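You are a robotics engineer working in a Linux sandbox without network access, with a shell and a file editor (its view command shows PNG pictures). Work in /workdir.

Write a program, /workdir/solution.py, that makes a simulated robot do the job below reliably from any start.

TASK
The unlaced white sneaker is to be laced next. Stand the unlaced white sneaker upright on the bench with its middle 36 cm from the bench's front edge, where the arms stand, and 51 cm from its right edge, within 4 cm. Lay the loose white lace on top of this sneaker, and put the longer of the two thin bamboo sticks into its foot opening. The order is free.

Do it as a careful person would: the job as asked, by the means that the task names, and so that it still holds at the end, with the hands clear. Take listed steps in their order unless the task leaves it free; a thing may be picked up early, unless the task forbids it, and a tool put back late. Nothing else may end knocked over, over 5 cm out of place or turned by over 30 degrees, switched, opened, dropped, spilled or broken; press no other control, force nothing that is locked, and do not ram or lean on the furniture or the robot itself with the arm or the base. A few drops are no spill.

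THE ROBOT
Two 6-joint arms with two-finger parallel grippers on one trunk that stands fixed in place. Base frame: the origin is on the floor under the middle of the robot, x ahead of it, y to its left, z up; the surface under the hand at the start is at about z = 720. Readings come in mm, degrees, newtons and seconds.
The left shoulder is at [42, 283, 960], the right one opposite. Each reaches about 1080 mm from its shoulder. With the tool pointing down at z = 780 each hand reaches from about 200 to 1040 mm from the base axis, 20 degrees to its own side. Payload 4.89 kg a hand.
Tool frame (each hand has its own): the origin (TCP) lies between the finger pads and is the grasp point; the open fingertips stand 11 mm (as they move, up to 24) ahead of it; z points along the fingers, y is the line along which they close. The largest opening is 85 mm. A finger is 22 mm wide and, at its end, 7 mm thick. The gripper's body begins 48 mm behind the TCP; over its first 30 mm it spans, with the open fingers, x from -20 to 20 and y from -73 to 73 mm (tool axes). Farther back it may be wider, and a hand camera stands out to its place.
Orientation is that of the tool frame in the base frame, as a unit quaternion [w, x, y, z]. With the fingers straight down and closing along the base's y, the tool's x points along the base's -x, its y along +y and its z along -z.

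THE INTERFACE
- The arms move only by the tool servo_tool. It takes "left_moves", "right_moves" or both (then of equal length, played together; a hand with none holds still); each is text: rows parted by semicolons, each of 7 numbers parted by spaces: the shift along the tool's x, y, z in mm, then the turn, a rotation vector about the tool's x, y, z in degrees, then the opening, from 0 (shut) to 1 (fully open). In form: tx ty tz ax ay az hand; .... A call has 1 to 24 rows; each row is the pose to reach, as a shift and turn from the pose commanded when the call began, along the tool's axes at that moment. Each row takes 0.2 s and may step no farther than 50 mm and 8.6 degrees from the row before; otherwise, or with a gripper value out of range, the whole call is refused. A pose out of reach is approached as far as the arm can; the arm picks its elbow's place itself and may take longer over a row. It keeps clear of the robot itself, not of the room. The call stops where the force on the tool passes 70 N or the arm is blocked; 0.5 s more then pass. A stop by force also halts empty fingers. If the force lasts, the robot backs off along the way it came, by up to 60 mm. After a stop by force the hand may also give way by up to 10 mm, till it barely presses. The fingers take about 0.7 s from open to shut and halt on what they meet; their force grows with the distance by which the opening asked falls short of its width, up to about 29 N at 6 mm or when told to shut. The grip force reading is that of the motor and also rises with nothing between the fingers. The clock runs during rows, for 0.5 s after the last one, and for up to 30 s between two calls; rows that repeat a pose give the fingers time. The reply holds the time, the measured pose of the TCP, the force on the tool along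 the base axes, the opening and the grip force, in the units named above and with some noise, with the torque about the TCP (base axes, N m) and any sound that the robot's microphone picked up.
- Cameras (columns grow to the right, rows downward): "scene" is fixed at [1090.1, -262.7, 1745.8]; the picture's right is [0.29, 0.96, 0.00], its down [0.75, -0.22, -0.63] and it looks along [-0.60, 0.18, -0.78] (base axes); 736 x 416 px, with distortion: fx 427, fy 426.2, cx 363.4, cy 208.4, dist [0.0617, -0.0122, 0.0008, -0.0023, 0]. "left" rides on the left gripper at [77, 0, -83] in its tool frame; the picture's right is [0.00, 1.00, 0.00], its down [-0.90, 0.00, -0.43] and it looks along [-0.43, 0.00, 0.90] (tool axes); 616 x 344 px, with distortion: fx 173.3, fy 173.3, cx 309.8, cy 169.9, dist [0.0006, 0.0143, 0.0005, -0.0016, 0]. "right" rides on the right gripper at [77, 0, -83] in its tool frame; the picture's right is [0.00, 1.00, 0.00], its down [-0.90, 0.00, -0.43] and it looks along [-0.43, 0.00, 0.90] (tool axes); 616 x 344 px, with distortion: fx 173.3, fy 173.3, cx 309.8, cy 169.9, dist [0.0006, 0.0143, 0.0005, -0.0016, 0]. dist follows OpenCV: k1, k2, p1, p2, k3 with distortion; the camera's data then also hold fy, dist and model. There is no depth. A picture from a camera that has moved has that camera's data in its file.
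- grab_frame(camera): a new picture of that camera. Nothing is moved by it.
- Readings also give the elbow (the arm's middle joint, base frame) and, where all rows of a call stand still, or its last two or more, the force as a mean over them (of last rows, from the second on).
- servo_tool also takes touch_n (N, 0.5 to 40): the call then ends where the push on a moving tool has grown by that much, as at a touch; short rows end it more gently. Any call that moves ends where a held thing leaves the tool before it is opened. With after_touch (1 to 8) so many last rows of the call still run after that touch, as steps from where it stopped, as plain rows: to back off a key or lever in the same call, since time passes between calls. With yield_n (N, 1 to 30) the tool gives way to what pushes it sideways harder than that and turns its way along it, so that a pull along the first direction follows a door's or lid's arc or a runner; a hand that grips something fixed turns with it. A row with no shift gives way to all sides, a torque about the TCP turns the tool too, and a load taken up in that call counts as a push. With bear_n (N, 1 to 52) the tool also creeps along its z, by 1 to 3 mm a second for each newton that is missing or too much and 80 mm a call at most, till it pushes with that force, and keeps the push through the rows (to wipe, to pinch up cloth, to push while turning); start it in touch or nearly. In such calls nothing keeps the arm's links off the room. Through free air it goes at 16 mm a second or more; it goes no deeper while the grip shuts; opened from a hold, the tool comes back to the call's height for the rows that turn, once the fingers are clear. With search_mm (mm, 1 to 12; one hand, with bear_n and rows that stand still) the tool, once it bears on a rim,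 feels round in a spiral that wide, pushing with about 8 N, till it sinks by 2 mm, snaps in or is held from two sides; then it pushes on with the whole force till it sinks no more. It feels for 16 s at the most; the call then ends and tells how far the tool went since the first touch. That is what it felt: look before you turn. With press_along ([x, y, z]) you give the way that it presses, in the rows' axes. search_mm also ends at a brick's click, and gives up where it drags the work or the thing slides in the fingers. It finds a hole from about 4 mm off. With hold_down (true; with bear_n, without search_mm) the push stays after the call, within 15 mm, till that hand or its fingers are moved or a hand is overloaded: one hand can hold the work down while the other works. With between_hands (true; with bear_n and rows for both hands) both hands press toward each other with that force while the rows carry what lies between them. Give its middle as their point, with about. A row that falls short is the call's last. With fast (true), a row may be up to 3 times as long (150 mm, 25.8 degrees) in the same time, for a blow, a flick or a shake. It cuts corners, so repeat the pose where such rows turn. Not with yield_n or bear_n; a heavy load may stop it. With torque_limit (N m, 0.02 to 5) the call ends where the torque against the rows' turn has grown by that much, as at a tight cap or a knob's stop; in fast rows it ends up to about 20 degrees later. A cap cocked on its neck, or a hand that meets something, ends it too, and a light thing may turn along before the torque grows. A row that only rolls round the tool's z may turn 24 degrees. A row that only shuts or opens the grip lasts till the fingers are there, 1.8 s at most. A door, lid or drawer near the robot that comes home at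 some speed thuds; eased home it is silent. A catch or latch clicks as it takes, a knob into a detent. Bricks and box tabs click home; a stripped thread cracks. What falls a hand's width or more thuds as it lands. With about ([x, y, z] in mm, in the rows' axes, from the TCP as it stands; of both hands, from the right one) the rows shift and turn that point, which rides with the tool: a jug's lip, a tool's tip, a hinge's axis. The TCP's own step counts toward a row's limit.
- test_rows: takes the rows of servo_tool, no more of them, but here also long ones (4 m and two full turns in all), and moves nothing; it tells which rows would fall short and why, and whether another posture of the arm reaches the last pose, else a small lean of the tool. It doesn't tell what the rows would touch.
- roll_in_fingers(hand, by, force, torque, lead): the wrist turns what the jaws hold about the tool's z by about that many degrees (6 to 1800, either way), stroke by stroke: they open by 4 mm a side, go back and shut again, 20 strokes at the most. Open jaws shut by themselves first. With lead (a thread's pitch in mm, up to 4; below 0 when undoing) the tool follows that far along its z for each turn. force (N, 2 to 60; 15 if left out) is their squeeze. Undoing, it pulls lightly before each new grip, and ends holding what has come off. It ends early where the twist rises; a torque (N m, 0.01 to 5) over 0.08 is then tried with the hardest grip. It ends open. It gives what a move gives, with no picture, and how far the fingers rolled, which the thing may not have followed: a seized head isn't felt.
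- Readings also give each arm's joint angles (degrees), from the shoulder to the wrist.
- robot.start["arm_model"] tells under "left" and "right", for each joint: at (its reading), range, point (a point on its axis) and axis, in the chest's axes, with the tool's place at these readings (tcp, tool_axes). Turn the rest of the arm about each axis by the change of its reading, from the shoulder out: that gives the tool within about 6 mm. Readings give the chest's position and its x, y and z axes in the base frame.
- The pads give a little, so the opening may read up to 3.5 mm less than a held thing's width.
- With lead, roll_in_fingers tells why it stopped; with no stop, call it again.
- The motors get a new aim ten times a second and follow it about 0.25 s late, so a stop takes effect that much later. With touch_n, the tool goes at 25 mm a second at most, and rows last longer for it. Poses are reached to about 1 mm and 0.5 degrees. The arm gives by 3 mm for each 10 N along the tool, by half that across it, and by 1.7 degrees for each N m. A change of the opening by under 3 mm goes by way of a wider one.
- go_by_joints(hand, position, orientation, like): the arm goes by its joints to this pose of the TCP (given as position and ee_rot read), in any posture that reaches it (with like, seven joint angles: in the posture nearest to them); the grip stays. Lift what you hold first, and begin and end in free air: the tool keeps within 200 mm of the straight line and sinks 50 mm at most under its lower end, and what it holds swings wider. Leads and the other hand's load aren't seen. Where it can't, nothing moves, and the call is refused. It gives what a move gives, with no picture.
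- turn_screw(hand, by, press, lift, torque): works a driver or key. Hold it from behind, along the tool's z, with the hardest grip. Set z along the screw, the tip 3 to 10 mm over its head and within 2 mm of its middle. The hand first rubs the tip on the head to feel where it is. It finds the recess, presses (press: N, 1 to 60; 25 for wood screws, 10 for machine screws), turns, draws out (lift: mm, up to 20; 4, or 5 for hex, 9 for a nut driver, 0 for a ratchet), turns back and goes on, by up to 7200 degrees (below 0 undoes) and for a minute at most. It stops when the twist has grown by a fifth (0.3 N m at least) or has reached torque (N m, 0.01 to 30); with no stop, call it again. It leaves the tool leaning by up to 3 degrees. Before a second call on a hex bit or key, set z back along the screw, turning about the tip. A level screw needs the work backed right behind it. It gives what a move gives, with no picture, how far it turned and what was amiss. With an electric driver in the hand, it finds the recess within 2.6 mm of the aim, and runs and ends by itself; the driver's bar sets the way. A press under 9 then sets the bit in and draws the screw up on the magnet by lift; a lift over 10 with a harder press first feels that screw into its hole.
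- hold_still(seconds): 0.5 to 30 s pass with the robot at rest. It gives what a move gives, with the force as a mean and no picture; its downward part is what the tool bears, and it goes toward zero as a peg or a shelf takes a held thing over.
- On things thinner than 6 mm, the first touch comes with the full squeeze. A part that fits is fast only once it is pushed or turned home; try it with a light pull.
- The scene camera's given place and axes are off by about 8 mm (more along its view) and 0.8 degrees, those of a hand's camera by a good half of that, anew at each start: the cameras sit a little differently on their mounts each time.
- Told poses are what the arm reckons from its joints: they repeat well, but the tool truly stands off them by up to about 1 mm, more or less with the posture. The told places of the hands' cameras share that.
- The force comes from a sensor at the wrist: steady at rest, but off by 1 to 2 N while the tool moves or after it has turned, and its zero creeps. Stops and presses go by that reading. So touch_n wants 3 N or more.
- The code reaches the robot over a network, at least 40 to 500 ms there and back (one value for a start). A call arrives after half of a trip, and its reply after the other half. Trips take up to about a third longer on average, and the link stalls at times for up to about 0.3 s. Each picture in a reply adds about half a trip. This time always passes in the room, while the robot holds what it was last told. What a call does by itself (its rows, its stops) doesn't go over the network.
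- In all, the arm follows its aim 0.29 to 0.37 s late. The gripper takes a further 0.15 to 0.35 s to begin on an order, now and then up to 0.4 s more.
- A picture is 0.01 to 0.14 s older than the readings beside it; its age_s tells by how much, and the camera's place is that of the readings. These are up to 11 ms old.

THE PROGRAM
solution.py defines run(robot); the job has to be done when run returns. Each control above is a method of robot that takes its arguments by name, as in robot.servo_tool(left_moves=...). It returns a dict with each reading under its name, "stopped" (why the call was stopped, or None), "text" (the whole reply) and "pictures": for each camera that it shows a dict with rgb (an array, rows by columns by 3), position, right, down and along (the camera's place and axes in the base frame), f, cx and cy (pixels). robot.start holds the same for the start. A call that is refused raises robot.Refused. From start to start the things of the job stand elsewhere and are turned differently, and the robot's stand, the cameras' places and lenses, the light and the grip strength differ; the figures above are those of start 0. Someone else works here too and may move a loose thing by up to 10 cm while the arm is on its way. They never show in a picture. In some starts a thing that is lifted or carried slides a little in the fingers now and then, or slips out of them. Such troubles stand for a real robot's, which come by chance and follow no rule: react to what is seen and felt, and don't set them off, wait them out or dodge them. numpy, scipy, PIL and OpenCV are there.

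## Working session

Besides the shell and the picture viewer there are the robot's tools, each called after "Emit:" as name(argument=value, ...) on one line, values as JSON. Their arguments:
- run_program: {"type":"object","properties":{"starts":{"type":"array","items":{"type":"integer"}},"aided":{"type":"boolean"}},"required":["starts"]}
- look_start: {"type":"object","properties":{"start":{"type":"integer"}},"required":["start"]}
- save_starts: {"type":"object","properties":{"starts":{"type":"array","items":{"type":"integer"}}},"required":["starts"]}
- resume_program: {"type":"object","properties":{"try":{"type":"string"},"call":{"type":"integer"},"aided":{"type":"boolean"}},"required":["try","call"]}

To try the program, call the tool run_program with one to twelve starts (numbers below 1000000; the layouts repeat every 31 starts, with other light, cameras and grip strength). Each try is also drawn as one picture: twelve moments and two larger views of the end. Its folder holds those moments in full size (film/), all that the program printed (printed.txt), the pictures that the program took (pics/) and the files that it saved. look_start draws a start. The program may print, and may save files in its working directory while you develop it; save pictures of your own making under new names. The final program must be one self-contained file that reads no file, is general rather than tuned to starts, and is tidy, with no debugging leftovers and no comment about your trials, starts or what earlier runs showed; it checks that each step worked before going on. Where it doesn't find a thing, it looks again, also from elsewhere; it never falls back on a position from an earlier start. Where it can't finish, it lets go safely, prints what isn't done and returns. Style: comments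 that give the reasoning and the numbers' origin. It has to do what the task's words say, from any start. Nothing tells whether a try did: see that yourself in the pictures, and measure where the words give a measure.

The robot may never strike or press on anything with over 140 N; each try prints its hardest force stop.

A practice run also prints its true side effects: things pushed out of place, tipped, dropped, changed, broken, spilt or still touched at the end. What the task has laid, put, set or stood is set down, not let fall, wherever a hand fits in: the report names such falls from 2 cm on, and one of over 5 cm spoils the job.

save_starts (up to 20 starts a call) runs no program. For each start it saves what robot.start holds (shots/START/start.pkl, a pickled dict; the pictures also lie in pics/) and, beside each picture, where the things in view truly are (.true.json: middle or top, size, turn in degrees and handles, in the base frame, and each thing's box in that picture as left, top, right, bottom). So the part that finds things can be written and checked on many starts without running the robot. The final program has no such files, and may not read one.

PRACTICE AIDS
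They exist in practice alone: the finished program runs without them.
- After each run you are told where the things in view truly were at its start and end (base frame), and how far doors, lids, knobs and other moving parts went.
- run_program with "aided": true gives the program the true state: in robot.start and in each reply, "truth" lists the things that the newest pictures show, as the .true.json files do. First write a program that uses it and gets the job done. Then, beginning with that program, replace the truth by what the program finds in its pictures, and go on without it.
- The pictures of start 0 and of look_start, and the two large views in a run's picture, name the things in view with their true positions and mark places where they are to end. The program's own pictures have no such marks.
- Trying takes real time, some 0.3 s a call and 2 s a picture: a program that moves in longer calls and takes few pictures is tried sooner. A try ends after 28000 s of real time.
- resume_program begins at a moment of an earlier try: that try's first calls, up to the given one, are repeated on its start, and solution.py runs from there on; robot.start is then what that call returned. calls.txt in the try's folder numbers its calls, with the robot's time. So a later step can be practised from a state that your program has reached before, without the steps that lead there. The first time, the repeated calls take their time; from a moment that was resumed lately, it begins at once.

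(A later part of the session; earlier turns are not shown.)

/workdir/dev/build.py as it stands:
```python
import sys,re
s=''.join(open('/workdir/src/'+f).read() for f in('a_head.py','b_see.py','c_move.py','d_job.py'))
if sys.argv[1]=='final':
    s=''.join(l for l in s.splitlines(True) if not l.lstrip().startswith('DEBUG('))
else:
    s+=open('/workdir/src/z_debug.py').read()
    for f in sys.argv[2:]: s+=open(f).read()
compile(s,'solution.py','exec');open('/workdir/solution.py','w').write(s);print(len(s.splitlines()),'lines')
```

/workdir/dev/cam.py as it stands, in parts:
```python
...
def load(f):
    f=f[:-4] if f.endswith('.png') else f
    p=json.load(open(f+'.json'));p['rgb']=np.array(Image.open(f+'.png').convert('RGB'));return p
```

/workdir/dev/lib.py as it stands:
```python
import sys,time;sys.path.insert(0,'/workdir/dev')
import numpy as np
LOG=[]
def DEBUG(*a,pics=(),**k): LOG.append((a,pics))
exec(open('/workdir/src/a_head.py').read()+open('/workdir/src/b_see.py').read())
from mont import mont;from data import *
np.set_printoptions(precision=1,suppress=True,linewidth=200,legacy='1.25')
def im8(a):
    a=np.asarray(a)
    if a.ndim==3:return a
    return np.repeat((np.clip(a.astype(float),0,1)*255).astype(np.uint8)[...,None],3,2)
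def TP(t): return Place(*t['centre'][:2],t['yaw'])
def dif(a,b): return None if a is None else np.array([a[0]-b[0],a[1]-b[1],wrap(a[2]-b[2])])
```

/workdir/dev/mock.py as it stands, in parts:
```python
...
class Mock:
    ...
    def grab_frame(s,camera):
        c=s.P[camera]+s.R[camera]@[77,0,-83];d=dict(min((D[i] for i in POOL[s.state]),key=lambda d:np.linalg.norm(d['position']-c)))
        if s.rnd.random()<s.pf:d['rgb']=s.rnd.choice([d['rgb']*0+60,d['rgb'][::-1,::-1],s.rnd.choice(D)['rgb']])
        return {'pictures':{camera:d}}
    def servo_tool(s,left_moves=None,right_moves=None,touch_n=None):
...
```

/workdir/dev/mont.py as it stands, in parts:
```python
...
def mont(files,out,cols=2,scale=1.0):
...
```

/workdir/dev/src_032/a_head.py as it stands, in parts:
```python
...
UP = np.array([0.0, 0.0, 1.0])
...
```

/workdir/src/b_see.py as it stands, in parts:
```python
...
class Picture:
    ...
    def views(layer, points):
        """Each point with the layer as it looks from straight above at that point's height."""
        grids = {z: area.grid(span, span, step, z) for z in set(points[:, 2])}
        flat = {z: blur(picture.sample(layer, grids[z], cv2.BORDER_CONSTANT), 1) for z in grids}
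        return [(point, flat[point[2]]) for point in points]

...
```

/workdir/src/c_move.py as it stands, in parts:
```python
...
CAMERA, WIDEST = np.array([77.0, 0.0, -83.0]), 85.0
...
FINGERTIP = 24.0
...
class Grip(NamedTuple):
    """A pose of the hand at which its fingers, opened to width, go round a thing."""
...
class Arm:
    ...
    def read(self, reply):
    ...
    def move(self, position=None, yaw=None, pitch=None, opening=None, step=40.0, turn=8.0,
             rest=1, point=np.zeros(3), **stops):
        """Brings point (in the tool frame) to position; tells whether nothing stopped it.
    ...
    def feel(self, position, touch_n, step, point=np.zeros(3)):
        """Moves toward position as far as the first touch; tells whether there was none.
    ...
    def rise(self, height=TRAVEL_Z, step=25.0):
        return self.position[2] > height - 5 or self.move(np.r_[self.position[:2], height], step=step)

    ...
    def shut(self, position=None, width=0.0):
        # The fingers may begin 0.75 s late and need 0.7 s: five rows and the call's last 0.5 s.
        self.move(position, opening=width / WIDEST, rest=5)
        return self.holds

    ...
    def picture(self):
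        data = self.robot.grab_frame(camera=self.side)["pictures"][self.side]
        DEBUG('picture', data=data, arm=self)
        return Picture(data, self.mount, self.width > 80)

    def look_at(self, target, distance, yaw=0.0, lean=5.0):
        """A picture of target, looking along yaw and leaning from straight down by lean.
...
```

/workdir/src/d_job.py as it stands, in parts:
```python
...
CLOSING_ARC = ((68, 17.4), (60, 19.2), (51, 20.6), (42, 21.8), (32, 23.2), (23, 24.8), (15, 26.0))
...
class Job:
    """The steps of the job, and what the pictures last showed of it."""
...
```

View /tmp/a.png

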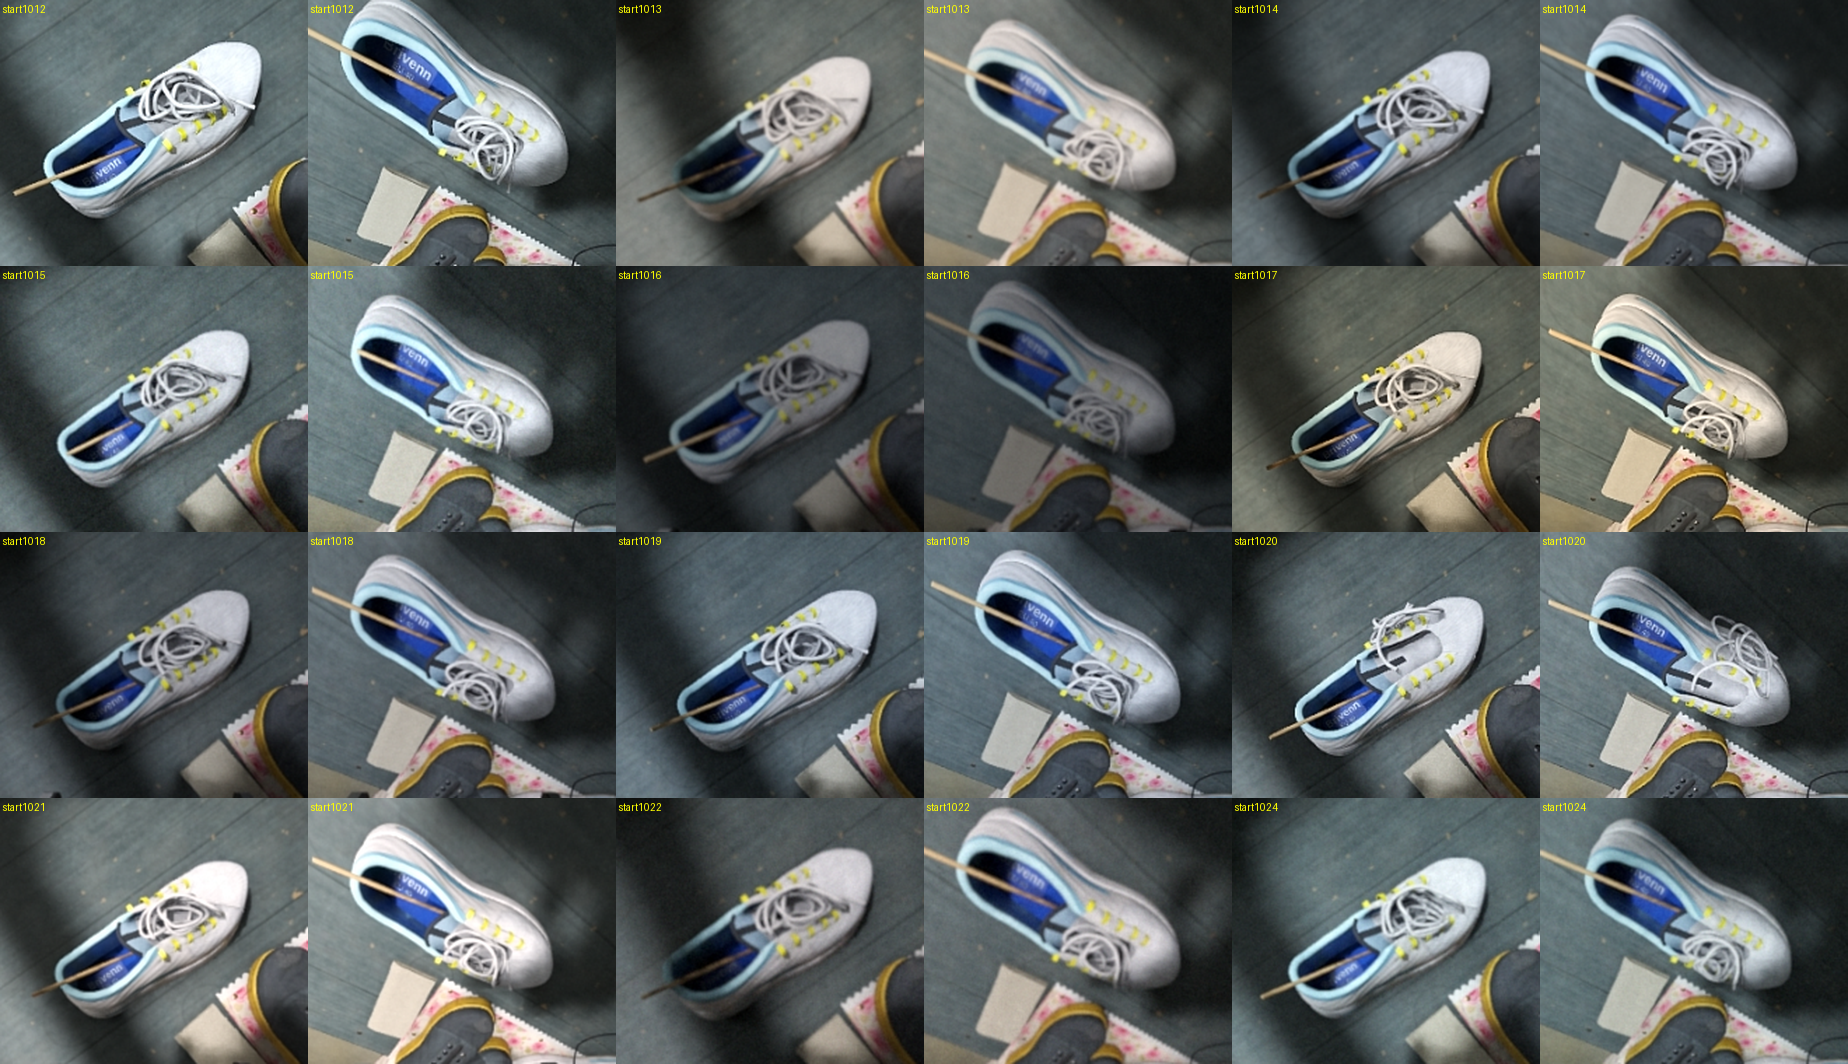

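```bash
cd /workdir && cat dev/x_gl.py dev/x_lace.py dev/inhand.py | cut -c1-220; python3 - <<'E'
import sys;sys.path.insert(0,'/workdir/dev')
from lib import *
import glob
from PIL import Image,ImageDraw
V=[]
for d in ('040_start1020','039_start196','039_start207','040_start1019'):
    fs=[f for f in sorted(glob.glob('/workdir/runs/'+d+'/pics/*.png')) if 'scene' not in f][-7:-3]
    for f in fs:
        im=Image.open(f).convert('RGB').crop((208,90,408,300)).resize((360,378),Image.LANCZOS);ImageDraw.Draw(im).text((3,3),d+f[-14:],fill=(255,255,0));V.append(np.array(im))
mont(V,'/tmp/a.png',4,1)
E
```

```text
def _before(robot):
    f=Arm.feel
    def feel(self,position,touch_n,step,point=np.zeros(3)):
        r=f(self,position,touch_n,step,point)
        if touch_n==8: DEBUG('ATGRIP',*self.position,self.yaw);self.picture()
        return r
    Arm.feel=feel
def _run(robot):
    j=stub(robot);arm=j.arm
    for w in range(6):
        j.lay_lace()
        n=len(_P);j.measure_sneaker(j.sneaker);_K.extend(_P[n:])
        t=truth(robot,'white lace','right');s=truth(robot,'unlaced white sneaker','right');S=Place(*s['centre'][:2],s['yaw'])
        print(w,S.to_own([t['centre']]+t['corners']).round().tolist(),t['top_z']-720)
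        if t['centre'][2]<785:break
        c=np.r_[S.to_own(t['centre'])[:2],0];c[2]=87-.35*c[0]+1;tips=FINGERTIP*UP
        arm.travel(S.to_base(c)+110*UP,-90,-18);arm.move(S.to_base(c),step=8,point=tips);arm.shut();arm.rise(step=12)
        p=np.array([351,-257,746.]);arm.move(p+160*UP,-30,0,step=25);arm.move(p,step=10)
        for o in (.3,.6,1):arm.move(opening=o)
    _P[:]=_K
_K=[]
import sys;sys.path.insert(0,'/workdir/dev')
from lib import *
import pickle,glob,re
from PIL import Image,ImageDraw
V=[]
for d in sys.argv[1:]:
    d='/workdir/runs/'+d
    L=open(d+'/log.txt').read().split('\n');P=pickle.load(open(d+'/views.pkl','rb'))
    i=max(i for i,l in enumerate(L) if l.startswith('GRIP'))
    n=int([l for l in L[:i] if l.startswith('  PIC')][-1].split()[1])
    for k,box in ((n,(208,90,408,260)),(n+1,(158,89,458,344)),(n+2,(198,10,418,197)),(n+3,(198,10,418,197))):
        im=Image.fromarray(np.asarray(P[k][0]['rgb'],np.uint8)).crop(box).resize((400,340),Image.LANCZOS);ImageDraw.Draw(im).text((3,3),d.split('/')[-1],fill=(255,255,0));V.append(np.array(im))
mont(V,'/tmp/a.png',4,1)
```

View /tmp/a.png

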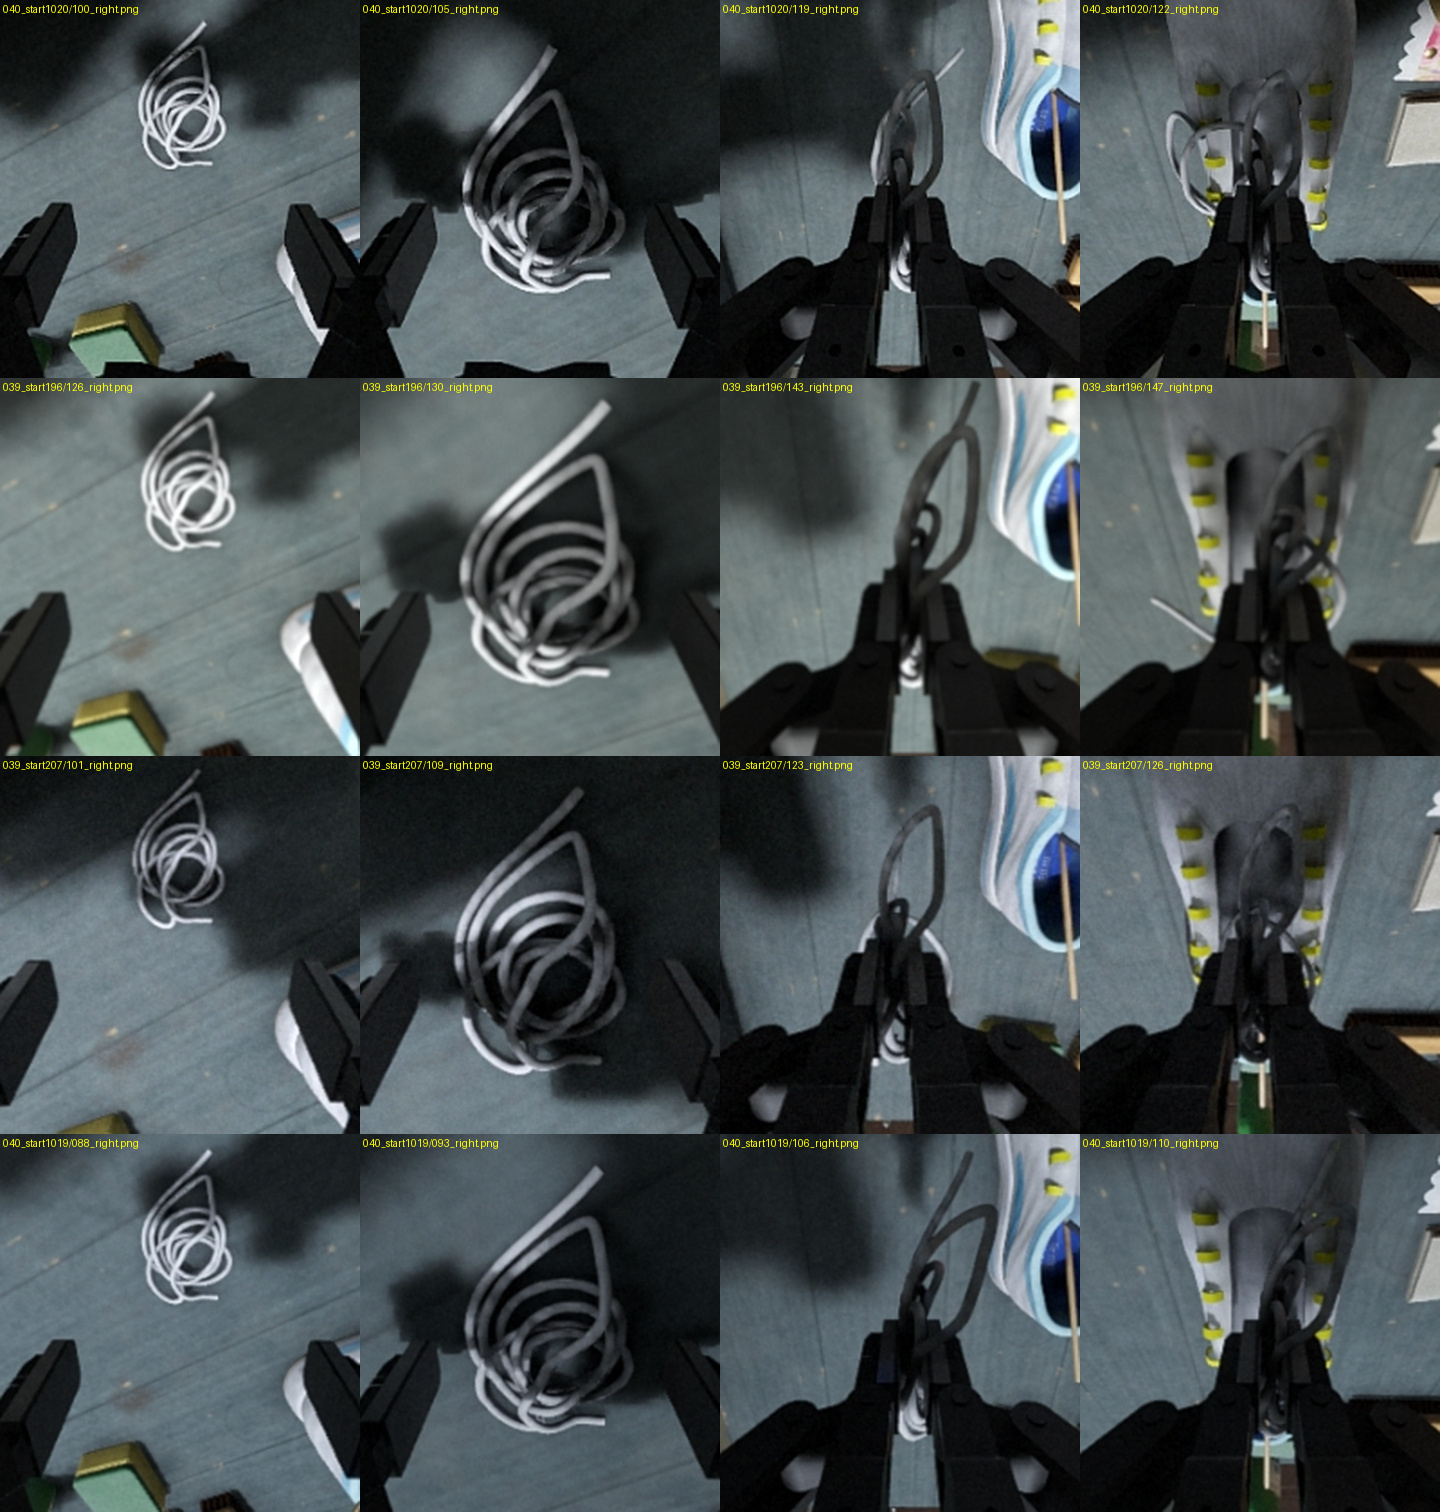

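```bash
cd /workdir && cat dev/x_stub.py | cut -c1-200; python3 - <<'E'
import json,glob
f=sorted(glob.glob('/workdir/shots/0/pics/*scene*.true.json'))[0]
t=json.load(open(f));t=t if isinstance(t,list) else t.get('things',t)
print([x for x in t if 'white lace' in str(x)[:80]])
E
cat > dev/x_g1.py <<'E'
def _run(robot):
    job=Job(robot);arm=job.arm
    # the hand stands at the grip, open
    grip=Grip(np.r_[arm.position[:2],744+(2 if abs(arm.pitch)>7 else 0)],arm.yaw,arm.pitch,WIDEST);print(grip)
    free,eased=arm.push,0
    for width, ahead in CLOSING_ARC:
        deeper = FINGERTIP - ahead - eased
        arm.move(grip.position + deeper * arm.axes[:, 2], opening=width / WIDEST)
        eased += max(arm.push - free - 5, 0) / 4
        print(width,arm.position[2],arm.width,round(arm.push-free,1),end=' | ');arm.picture()
    arm.shut(arm.position+UP);arm.picture();arm.rise(step=14);arm.move(np.array([400.,-120,927]),0,0,step=25)
    o=job.idle
    o.look_at(arm.position-30*UP,300,90,-65)
    r=robot.grab_frame(camera='left');print([t for t in r['truth'] if t['name']=='white lace'],arm.position,arm.width)
E
python3 dev/build.py dev dev/x_g1.py
```

```text
def stub(robot):
    j=Job(robot);j.bench=Place(173.3,-629.2,0);j.goal=Place(533.3,-119.2,0);j.sneaker=Place(532.5,-119,90.1)
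    j.arm.mount=np.array([.8,.5,-4.3,.2,0,0]);j.stick_in=True;return j
def truth(robot,name,cam='scene'):
    T=robot.grab_frame(camera=cam)['truth']
    t=[t for t in T if t['name']==name]
    return t[0] if t else None
[{'name': 'white lace', 'centre': [351.0, -257.0, 727.0], 'corners': [[401.0, -256.0, 723.0], [300.0, -210.0, 722.0], [316.0, -266.0, 722.0], [383.0, -293.0, 722.0]], 'top_z': 745.0, 'box': [271, 219, 298, 251]}]
1234 lines
```

Emit:
resume_program(try="040_start1020", call=81, aided=true)

```text
start 1020: the program ran to its end; ended at 209 s after 21 calls; force stops 0; side effects: white lace is still touched; picture: runs/041_start1020/film.png
truly, at the start (base frame, mm): unlaced white sneaker middle [337.0, 218.0, 773.0], turned 1.0 degrees; workbench top [485.0, 30.0, 720.0], turned -90.0 degrees; white lace middle [301.0, -207.0, 727.0]; bamboo lacing stick middle [520.0, 175.0, 722.0], turned 65.0 degrees; cream polishing rag middle [672.0, -83.0, 726.0], its own corners [[593.0, -57.0, 723.0], [595.0, -58.0, 729.0], [744.0, -47.0, 729.0], [742.0, -44.0, 723.0]], 55% lying open; striped lace middle [629.0, 347.0, 750.0]; white sneaker middle [641.0, 295.0, 773.0], turned -54.0 degrees; black canvas shoe middle [707.0, 18.0, 764.0], turned 169.0 degrees; shoe cleaner spray trigger middle [459.0, -481.0, 900.0], turned to -0.0 degrees (shut 0.0, open 20.0); brown dusting brush middle [655.0, -335.0, 737.0], turned -2.0 degrees; sponge middle [500.0, -400.0, 736.0]
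truly, at the end (base frame, mm): unlaced white sneaker middle [495.0, -67.0, 773.0], turned 90.0 degrees; white lace middle [402.0, -120.0, 892.0]; bamboo lacing stick middle [496.0, -141.0, 792.0], turned 91.0 degrees; cream polishing rag middle [672.0, -83.0, 726.0], its own corners [[593.0, -57.0, 723.0], [595.0, -58.0, 729.0], [744.0, -47.0, 729.0], [742.0, -44.0, 723.0]], 55% lying open; sponge middle [500.0, -400.0, 736.0]; white sneaker middle [641.0, 295.0, 773.0], turned -54.0 degrees; black canvas shoe middle [707.0, 18.0, 764.0], turned 169.0 degrees; shoe cleaner spray trigger middle [459.0, -481.0, 900.0], turned to -0.0 degrees (shut 0.0, open 20.0); striped lace middle [629.0, 347.0, 750.0]; brown dusting brush middle [655.0, -335.0, 737.0], turned -2.0 degrees; black canvas shoe middle [769.0, 110.0, 764.0], turned -6.0 degrees; shoe cleaner spray middle [470.0, -510.0, 832.0], turned -70.0 degrees; pale buffing brush middle [595.0, -460.0, 737.0], turned -95.0 degrees
truly, parts that move: shoe cleaner spray trigger turns from 0 (shut) to 20 (open) degrees: -0 at the start, -0 to -0 on the way, -0 at the end
Grip(position=array([ 298.4, -205.5,  744. ]), yaw=-40.13273188417588, pitch=-0.010319638544012726, width=85.0)
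68 738.4 68.9 3.8 | 60 740.8 59.5 5.9 | 51 742.1 50.9 10.2 | 42 743.5 42.5 11.8 | 32 745.5 30.7 8.4 | 23 746.6 21.1 2.9 | 15 748.8 12.0 -0.2 | [{'name': 'white lace', 'centre': [402.0, -120.0, 892.0], 'corners': [[442.0, -119.0, 896.0], [448.0, -92.0, 897.0], [345.0, -108.0, 897.0], [349.0, -115.0, 896.0]], 'top_z': 922.0}] [ 400.1 -119.8  926.6] 6.7
rounds 0
```

```bash
cd /workdir && python3 - <<'E'
import sys;sys.path.insert(0,'/workdir/dev')
from lib import *
import glob
from PIL import Image,ImageDraw
V=[]
fs=[f for f in sorted(glob.glob('/workdir/runs/041_start1020/pics/*.png')) if 'scene' not in f][-10:-1]
for f in fs:
    box=(238,130,378,270) if 'right' in f else (268,85,348,165)
    im=Image.open(f).convert('RGB').crop(box).resize((336,336),Image.LANCZOS).point(lambda v:255*(v/255)**.6);ImageDraw.Draw(im).text((3,3),f[-14:],fill=(255,255,0));V.append(np.array(im))
V.append(np.array(Image.open(fs[-1]).convert('RGB').resize((336,336))))
mont(V,'/tmp/a.png',5,1)
E
```

```text
(no output)
```

View /tmp/a.png

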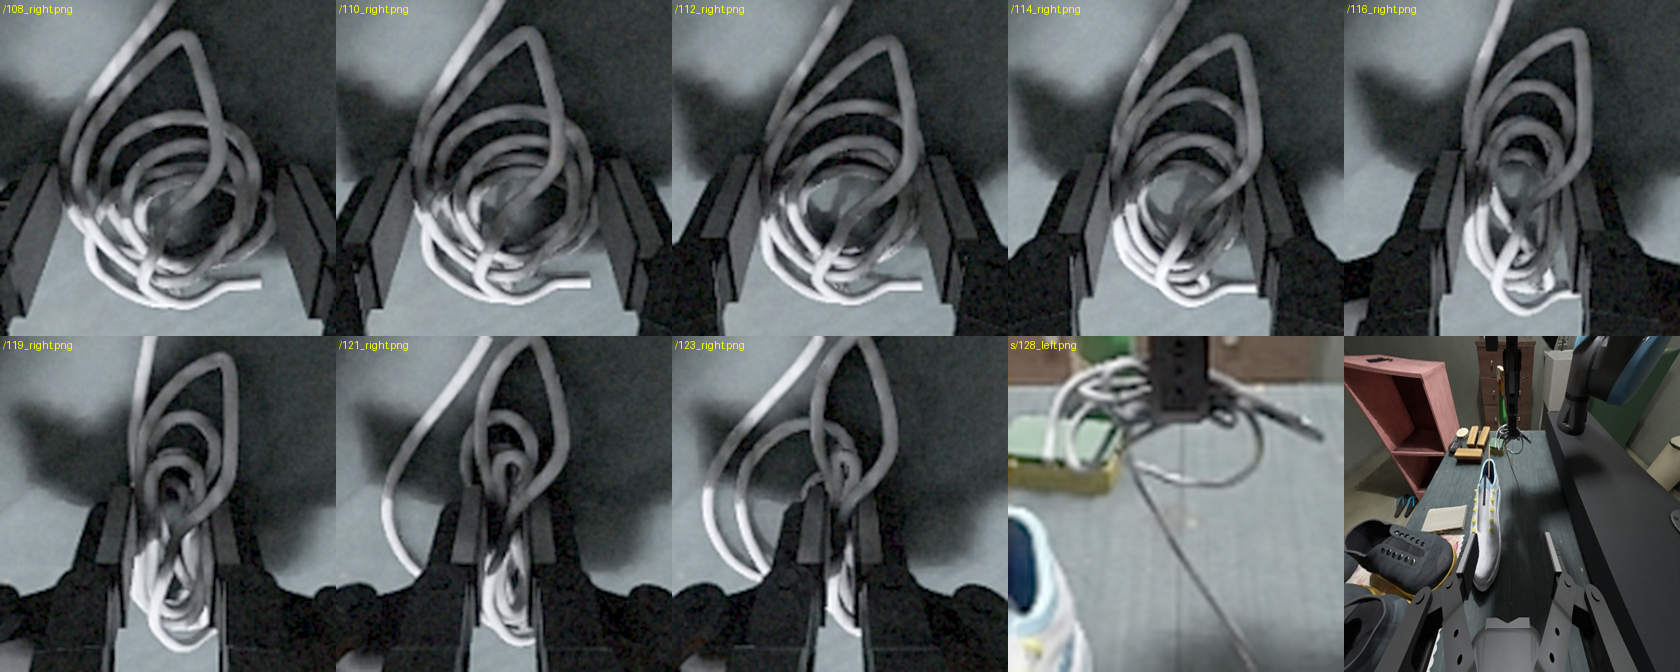

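```bash
cd /workdir && cat > dev/x_g2.py <<'E'
def lace_truth(robot,arm):
    r=robot.grab_frame(camera=arm.side);_P.append((r['pictures'][arm.side],arm.mount,False))
    t=[t for t in r['truth'] if t['name']=='white lace']
    return np.array(t[0]['centre']) if t else None
def bear(arm,widths,n):
    rows='; '.join('0 0 0 0 0 0 %.3f'%(w/85) for w in widths);arm.opening=widths[-1]/85
    r=arm.robot.servo_tool(**{arm.side+'_moves':rows},bear_n=n);arm.read(r)
    print('w%.1f z%.1f F%.1f %s|'%(arm.width,arm.position[2],arm.push,r['stopped'] or ''),end=' ');return r
def _run(robot):
    job=Job(robot);arm=job.arm
    p=np.r_[arm.position[:2],744];yaw=arm.yaw
    for k,n in enumerate((3,3,2,5,3,3)):
        arm.move(p-6*UP,opening=.82,rest=2)
        r=bear(arm,[69.7]*4,n)
        if k==0:print(r['text'][:1500])
        if k<4:
            bear(arm,np.linspace(66,42,9),n);bear(arm,np.linspace(38,22,5),n);bear(arm,[18,14,14],n);bear(arm,[10,5,0,0,0],n)
        else:bear(arm,np.r_[np.linspace(66,0,21),0,0],n)
        arm.picture();arm.rise(850,step=14)
        c=lace_truth(robot,arm);print('\n ->',n,arm.width,None if c is None else (c-arm.position)@arm.axes)
        arm.feel(p+2*UP,6,step=10)
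        for o in(.25,.4,.6,1):arm.move(opening=o)
        c=lace_truth(robot,arm);print('   down',(c-arm.position)@arm.axes);p[:2]=c[:2]
E
python3 dev/build.py dev dev/x_g2.py
cat > dev/grid.py <<'E'
"""grid.py RUN first step [cols]: crops of a run's own pictures"""
import sys;sys.path.insert(0,'/workdir/dev')
from lib import *
import pickle,glob
from PIL import Image,ImageDraw
V=[]
for d in sorted(sum((glob.glob('/workdir/runs/%s_*'%r) for r in sys.argv[1].split(',')),[])):
    P=pickle.load(open(d+'/views.pkl','rb'))
    for i in range(len(P)):
        if i%int(sys.argv[3]) in map(int,sys.argv[2].split(',')):
            im=Image.fromarray(np.asarray(P[i][0]['rgb'],np.uint8)).crop((228,110,388,270)).resize((240,240),Image.LANCZOS).point(lambda v:255*(v/255)**.6);ImageDraw.Draw(im).text((3,3),'%s %d'%(d.split('/')[-1],i),fill=(255,255,0));V.append(np.array(im))
mont(V,'/tmp/a.png',int(sys.argv[4]) if len(sys.argv)>4 else 6,1)
E
```

```text
1243 lines
```

Emit:
resume_program(try="040_start1020", call=81, aided=true)

```text
start 1020: the program ran to its end; ended at 434 s after 85 calls; force stops 0; side effects: none; picture: runs/042_start1020/film.png
truly, at the start (base frame, mm): unlaced white sneaker middle [337.0, 218.0, 773.0], turned 1.0 degrees; workbench top [485.0, 30.0, 720.0], turned -90.0 degrees; white lace middle [301.0, -207.0, 727.0]; bamboo lacing stick middle [520.0, 175.0, 722.0], turned 65.0 degrees; cream polishing rag middle [672.0, -83.0, 726.0], its own corners [[593.0, -57.0, 723.0], [595.0, -58.0, 729.0], [744.0, -47.0, 729.0], [742.0, -44.0, 723.0]], 55% lying open; striped lace middle [629.0, 347.0, 750.0]; white sneaker middle [641.0, 295.0, 773.0], turned -54.0 degrees; black canvas shoe middle [707.0, 18.0, 764.0], turned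 169.0 degrees; shoe cleaner spray trigger middle [459.0, -481.0, 900.0], turned to -0.0 degrees (shut 0.0, open 20.0); brown dusting brush middle [655.0, -335.0, 737.0], turned -2.0 degrees; sponge middle [500.0, -400.0, 736.0]
truly, at the end (base frame, mm): unlaced white sneaker middle [495.0, -67.0, 773.0], turned 90.0 degrees; workbench top [485.0, 30.0, 720.0], turned -90.0 degrees; white lace middle [302.0, -213.0, 729.0]; bamboo lacing stick middle [496.0, -141.0, 792.0], turned 91.0 degrees; sponge middle [500.0, -400.0, 736.0]; shoe cleaner spray trigger middle [459.0, -481.0, 900.0], turned to -0.0 degrees (shut 0.0, open 20.0); shoe cleaner spray middle [470.0, -510.0, 832.0], turned -70.0 degrees; brown dusting brush middle [655.0, -335.0, 737.0], turned -2.0 degrees; pale buffing brush middle [595.0, -460.0, 737.0], turned -95.0 degrees; cream polishing rag middle [672.0, -83.0, 726.0], its own corners [[593.0, -57.0, 723.0], [595.0, -58.0, 729.0], [744.0, -47.0, 729.0], [742.0, -44.0, 723.0]], 55% lying open; black polishing brush middle [670.0, -465.0, 737.0], turned -86.0 degrees
truly, parts that move: shoe cleaner spray trigger turns from 0 (shut) to 20 (open) degrees: -0 at the start, -0 to -0 on the way, -0 at the end
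w70.3 z738.2 F2.9 | clock: 182.0
left_position: [381.4, 599.6, 1081.6]
left_ee_rot: [-0.003, 0.002, 1.0, 0.002]
left_ft_force: [-1.5, -0.7, 2.9]
left_mean force: [-1.44, -0.69, 2.81]
left_wrist_torque: [0.03, -0.16, -0.07]
left_gripper_width: 85.2
left_grasp_force: 0.0
left_joint angles: [-50.3, -20.2, 0.0, 115.3, 95.1, 90.4, -50.4]
left_elbow: [-27.9, 303.0, 1359.0]
right_position: [298.4, -205.5, 738.2]
right_ee_rot: [0.002, 0.343, 0.939, 0.003]
right_ft_force: [-0.2, 0.0, 2.9]
right_mean force: [0.05, 0.07, 2.81]
right_wrist_torque: [0.0, -0.02, -0.01]
right_gripper_width: 70.3
right_grasp_force: 0.5
right_joint angles: [17.1, 17.0, 0.0, 153.4, 170.8, 89.8, 57.2]
right_elbow: [177.0, -376.9, 1366.1]
right joints allow a turn about the tool's z of: [110.0, -230.0]
chest position: [-0.0, 0.1, 959.9]
chest axes: [[1.0, 0.0, 0.0], [0.0, 1.0, 0.0], [0.0, 0.0, 1.0]]
w42.5 z744.5 F6.8 | w20.9 z746.6 F4.3 | w13.7 z747.1 F4.7 | w8.4 z747.9 F1.8 | 
 -> 3 8.4 [-5.   1.8 34.2]
   down [-3.5 -5.8 19.2]
w70.8 z735.8 F5.2 | w41.5 z741.9 F4.0 | w21.1 z743.9 F4.2 | w13.2 z744.1 F9.0 | w8.4 z744.1 F3.4 | 
 -> 3 8.4 [ 0.2  2.8 15.9]
   down [-2.9  0.1 17.4]
w70.3 z736.1 F0.9 | w41.3 z742.1 F0.4 | w20.9 z743.5 F3.7 | w13.2 z743.7 F1.0 | w8.9 z743.7 F0.6 | 
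 -> 2 8.9 [ 0.5  2.3 14.3]
   down [-1.3  1.  15.7]
w70.3 z736.0 F5.2 | w40.8 z742.0 F6.5 | w21.1 z743.8 F4.4 | w12.7 z744.0 F4.8 | w8.4 z744.0 F4.6 | 
 -> 5 8.4 [ 0.4  3.1 14.7]
   down [-0.9  0.6 15.7]
w70.3 z735.8 F2.5 | w8.4 z744.1 F4.3 | 
 -> 3 8.4 [ 1.1  1.8 15.8]
   down [ 1.2  1.  16.6]
w70.8 z735.7 F3.4 | w8.4 z744.0 F4.2 | 
 -> 3 8.4 [ 0.3  1.6 17.4]
   down [-0.1  0.4 16.8]
rounds 0
```

```bash
cd /workdir && python3 dev/grid.py 042 0,2 3
```

```text
(no output)
```

View /tmp/a.png

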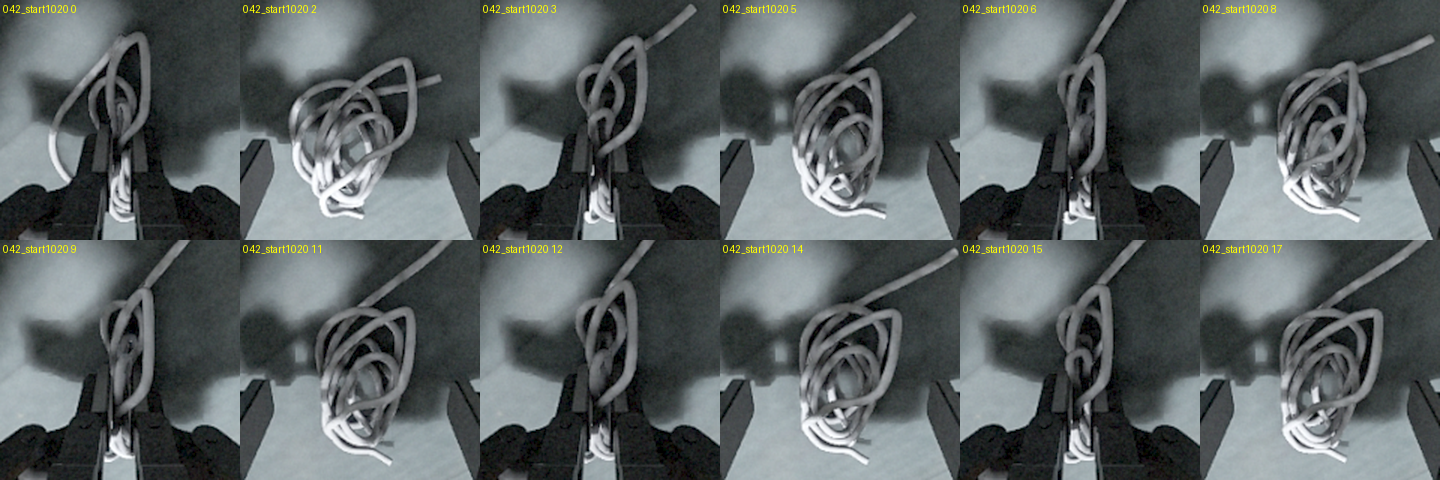

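```bash
cd /workdir && python3 - <<'E'
s=open('dev/x_g2.py').read()
s=s[:s.index('def _run')]+'''def _run(robot):
    job=Job(robot);arm=job.arm
    p=np.r_[arm.position[:2],744];yaw=arm.yaw
    for k,n in enumerate((3,3,3,3)):
        arm.feel(p-11*UP,8,step=15)
        r=bear(arm,[85]*4,n)
        if k==0:
            bear(arm,np.linspace(82,70,5),n);bear(arm,np.r_[np.linspace(66,0,21),0,0],n)
        elif k==1:bear(arm,np.r_[np.linspace(81,0,22),0,0],n)
        elif k==2:bear(arm,np.r_[np.linspace(78,0,12),0,0],n)
        else:
            for w in(80,75,70,60,50,40):bear(arm,[w],n)
            bear(arm,[30,20,10,0,0],n)
        arm.picture();arm.rise(850,step=14)
        c=lace_truth(robot,arm);print('\\n ->',n,arm.width,None if c is None else (c-arm.position)@arm.axes)
        arm.feel(p+2*UP,6,step=10)
        for o in(.25,.4,.6,1):arm.move(opening=o)
        c=lace_truth(robot,arm);print('   down',(c-arm.position)@arm.axes);p[:2]=c[:2]
'''
open('dev/x_g3.py','w').write(s)
E
python3 dev/build.py dev dev/x_g3.py
```

```text
1246 lines
```

Emit:
resume_program(try="040_start1020", call=81, aided=true)

```text
start 1020: the program ran to its end; ended at 305 s after 59 calls; force stops 0; side effects: none; picture: runs/043_start1020/film.png
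truly, at the start (base frame, mm): unlaced white sneaker middle [337.0, 218.0, 773.0], turned 1.0 degrees; workbench top [485.0, 30.0, 720.0], turned -90.0 degrees; white lace middle [301.0, -207.0, 727.0]; bamboo lacing stick middle [520.0, 175.0, 722.0], turned 65.0 degrees; cream polishing rag middle [672.0, -83.0, 726.0], its own corners [[593.0, -57.0, 723.0], [595.0, -58.0, 729.0], [744.0, -47.0, 729.0], [742.0, -44.0, 723.0]], 55% lying open; striped lace middle [629.0, 347.0, 750.0]; white sneaker middle [641.0, 295.0, 773.0], turned -54.0 degrees; black canvas shoe middle [707.0, 18.0, 764.0], turned 169.0 degrees; shoe cleaner spray trigger middle [459.0, -481.0, 900.0], turned to -0.0 degrees (shut 0.0, open 20.0); brown dusting brush middle [655.0, -335.0, 737.0], turned -2.0 degrees; sponge middle [500.0, -400.0, 736.0]
truly, at the end (base frame, mm): unlaced white sneaker middle [495.0, -67.0, 773.0], turned 90.0 degrees; workbench top [485.0, 30.0, 720.0], turned -90.0 degrees; white lace middle [337.0, -182.0, 728.0]; bamboo lacing stick middle [496.0, -141.0, 792.0], turned 91.0 degrees; sponge middle [500.0, -400.0, 736.0]; shoe cleaner spray trigger middle [459.0, -481.0, 900.0], turned to -0.0 degrees (shut 0.0, open 20.0); brown dusting brush middle [655.0, -335.0, 737.0], turned -2.0 degrees; cream polishing rag middle [672.0, -83.0, 726.0], its own corners [[593.0, -57.0, 723.0], [595.0, -58.0, 729.0], [744.0, -47.0, 729.0], [742.0, -44.0, 723.0]], 55% lying open; shoe cleaner spray middle [470.0, -510.0, 832.0], turned -70.0 degrees; pale buffing brush middle [595.0, -460.0, 737.0], turned -95.0 degrees; black canvas shoe middle [707.0, 18.0, 764.0], turned 169.0 degrees; black polishing brush middle [670.0, -465.0, 737.0], turned -86.0 degrees
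truly, parts that move: shoe cleaner spray trigger turns from 0 (shut) to 20 (open) degrees: -0 at the start, -0 to -0 on the way, -0 at the end
w85.7 z730.6 F4.5 | w72.5 z735.4 F0.4 stopped in row 4 (right hand): the held thing left the tool; the commanded pose is now the measured one| w9.6 z744.4 F3.6 | 
 -> 3 8.9 [-3.   2.5 18.7]
   down [-4.9  1.6 17.3]
w85.2 z730.4 F1.4 | w58.1 z739.2 F0.9 stopped in row 7 (right hand): the held thing left the tool; the commanded pose is now the measured one| 
 -> 3 2.9 [-0.3 -3.5 84.6]
   down [-4.6  7.9 18.2]
w85.9 z735.5 F4.6 | w7.2 z749.4 F3.2 | 
 -> 3 2.9 [-1.5  7.  28.6]
   down [-2.6 22.7 20.7]
w85.2 z731.3 F0.4 | w80.9 z732.4 F3.8 | w73.9 z734.7 F7.5 | w69.1 z736.2 F0.5 stopped in row 1 (right hand): the held thing left the tool; the commanded pose is now the measured one| w60.5 z738.5 F4.1 | w48.0 z740.9 F6.5 | w37.9 z742.3 F4.3 | w9.1 z744.6 F3.1 | 
 -> 3 8.9 [-1.2  3.6 12.5]
   down [-2.1  9.1 18.1]
rounds 0
```

```bash
cd /workdir && python3 dev/grid.py 043 0,1 3 8; grep -v PIC runs/043_start1020/log.txt | cut -c1-90 | head -24
```

```text
  r t178.5 [ 298.4 -205.5  744.4] y-40 p-0 w85.2 F[-0.2  0.7  0.8] 
  l t178.5 [ 381.3  599.6 1081.6] y-0 p0 w85.2 F[-1.5 -0.8  2.9] 
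  r t180.2 [ 298.3 -205.7  733.2] y-40 p0 w85.2 F[ 0.3 -0.1 -0.1] 
  r t182.0 [ 298.3 -205.7  730.6] y-40 p0 w85.7 F[-0.  -0.2  1.8] 
  r t184.6 [ 298.3 -205.8  735.4] y-40 p0 w72.5 F[-0.8 -0.1  7.1] stopped in row 4 (right 
  r t190.8 [ 298.1 -205.7  744.4] y-40 p0 w9.6 F[-0.2 -0.1  5.3] 
  r t194.1 [ 298.1 -206.   848.7] y-40 p0 w8.9 F[ 0.1 -0.3 -0.7] 
  r t200.1 [ 298.8 -205.4  747.5] y-40 p0 w8.9 F[-0.4  0.1  1.9] stopped in row 12 (right 
  r t201.5 [ 298.7 -205.4  747.1] y-40 p-0 w8.9 F[-0.7  0.1  6.2] 
  r t203.9 [ 298.9 -205.6  746.3] y-40 p-0 w21.6 F[0.1 0.8 3.9] 
  r t205.3 [ 298.2 -206.1  746.1] y-40 p-0 w33.6 F[0.3 0.5 2.4] 
  r t206.7 [ 298.2 -206.1  745.3] y-40 p-0 w50.9 F[0.1 0.7 0.1] 
  r t208.8 [ 298.2 -206.1  745.3] y-40 p-0 w85.2 F[0.3 0.7 0.1] 
  r t211.1 [ 302.4 -207.4  732.9] y-40 p-0 w85.2 F[-0.3 -0.6  0.2] 
  r t212.8 [ 303.2 -208.1  730.4] y-40 p0 w85.2 F[-0.2 -0.5  0.9] 
  r t215.9 [ 303.5 -207.7  739.2] y-40 p0 w58.1 F[-0.6 -0.   9. ] stopped in row 7 (right 
  r t219.8 [ 303.4 -207.1  849.6] y-40 p0 w2.9 F[ 0.  -0.8 -0.5] 
  r t225.9 [ 303.7 -208.2  748.6] y-40 p0 w2.9 F[-0.1  0.6  2.9] stopped in row 12 (right 
  r t227.6 [ 303.7 -208.1  748.6] y-40 p0 w2.9 F[ 0.4 -0.2  1.9] stopped in row 2 (right h
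  r t229.6 [ 303.4 -208.1  748.1] y-40 p0 w20.9 F[ 0.  -0.2  0. ] 
  r t231.6 [ 303.5 -208.1  748.2] y-40 p0 w34.1 F[ 0.3 -0.3  0. ] 
  r t233.0 [ 303.5 -208.1  748.2] y-40 p0 w50.9 F[-0.3 -0.4 -0.3] 
  r t235.0 [ 303.4 -208.2  748.2] y-40 p0 w85.2 F[0.  0.1 0. ] 
  r t237.6 [ 311.7 -204.6  736. ] y-40 p0 w85.9 F[-1.4 -0.9  3.9] stopped in row 3 (right 
```

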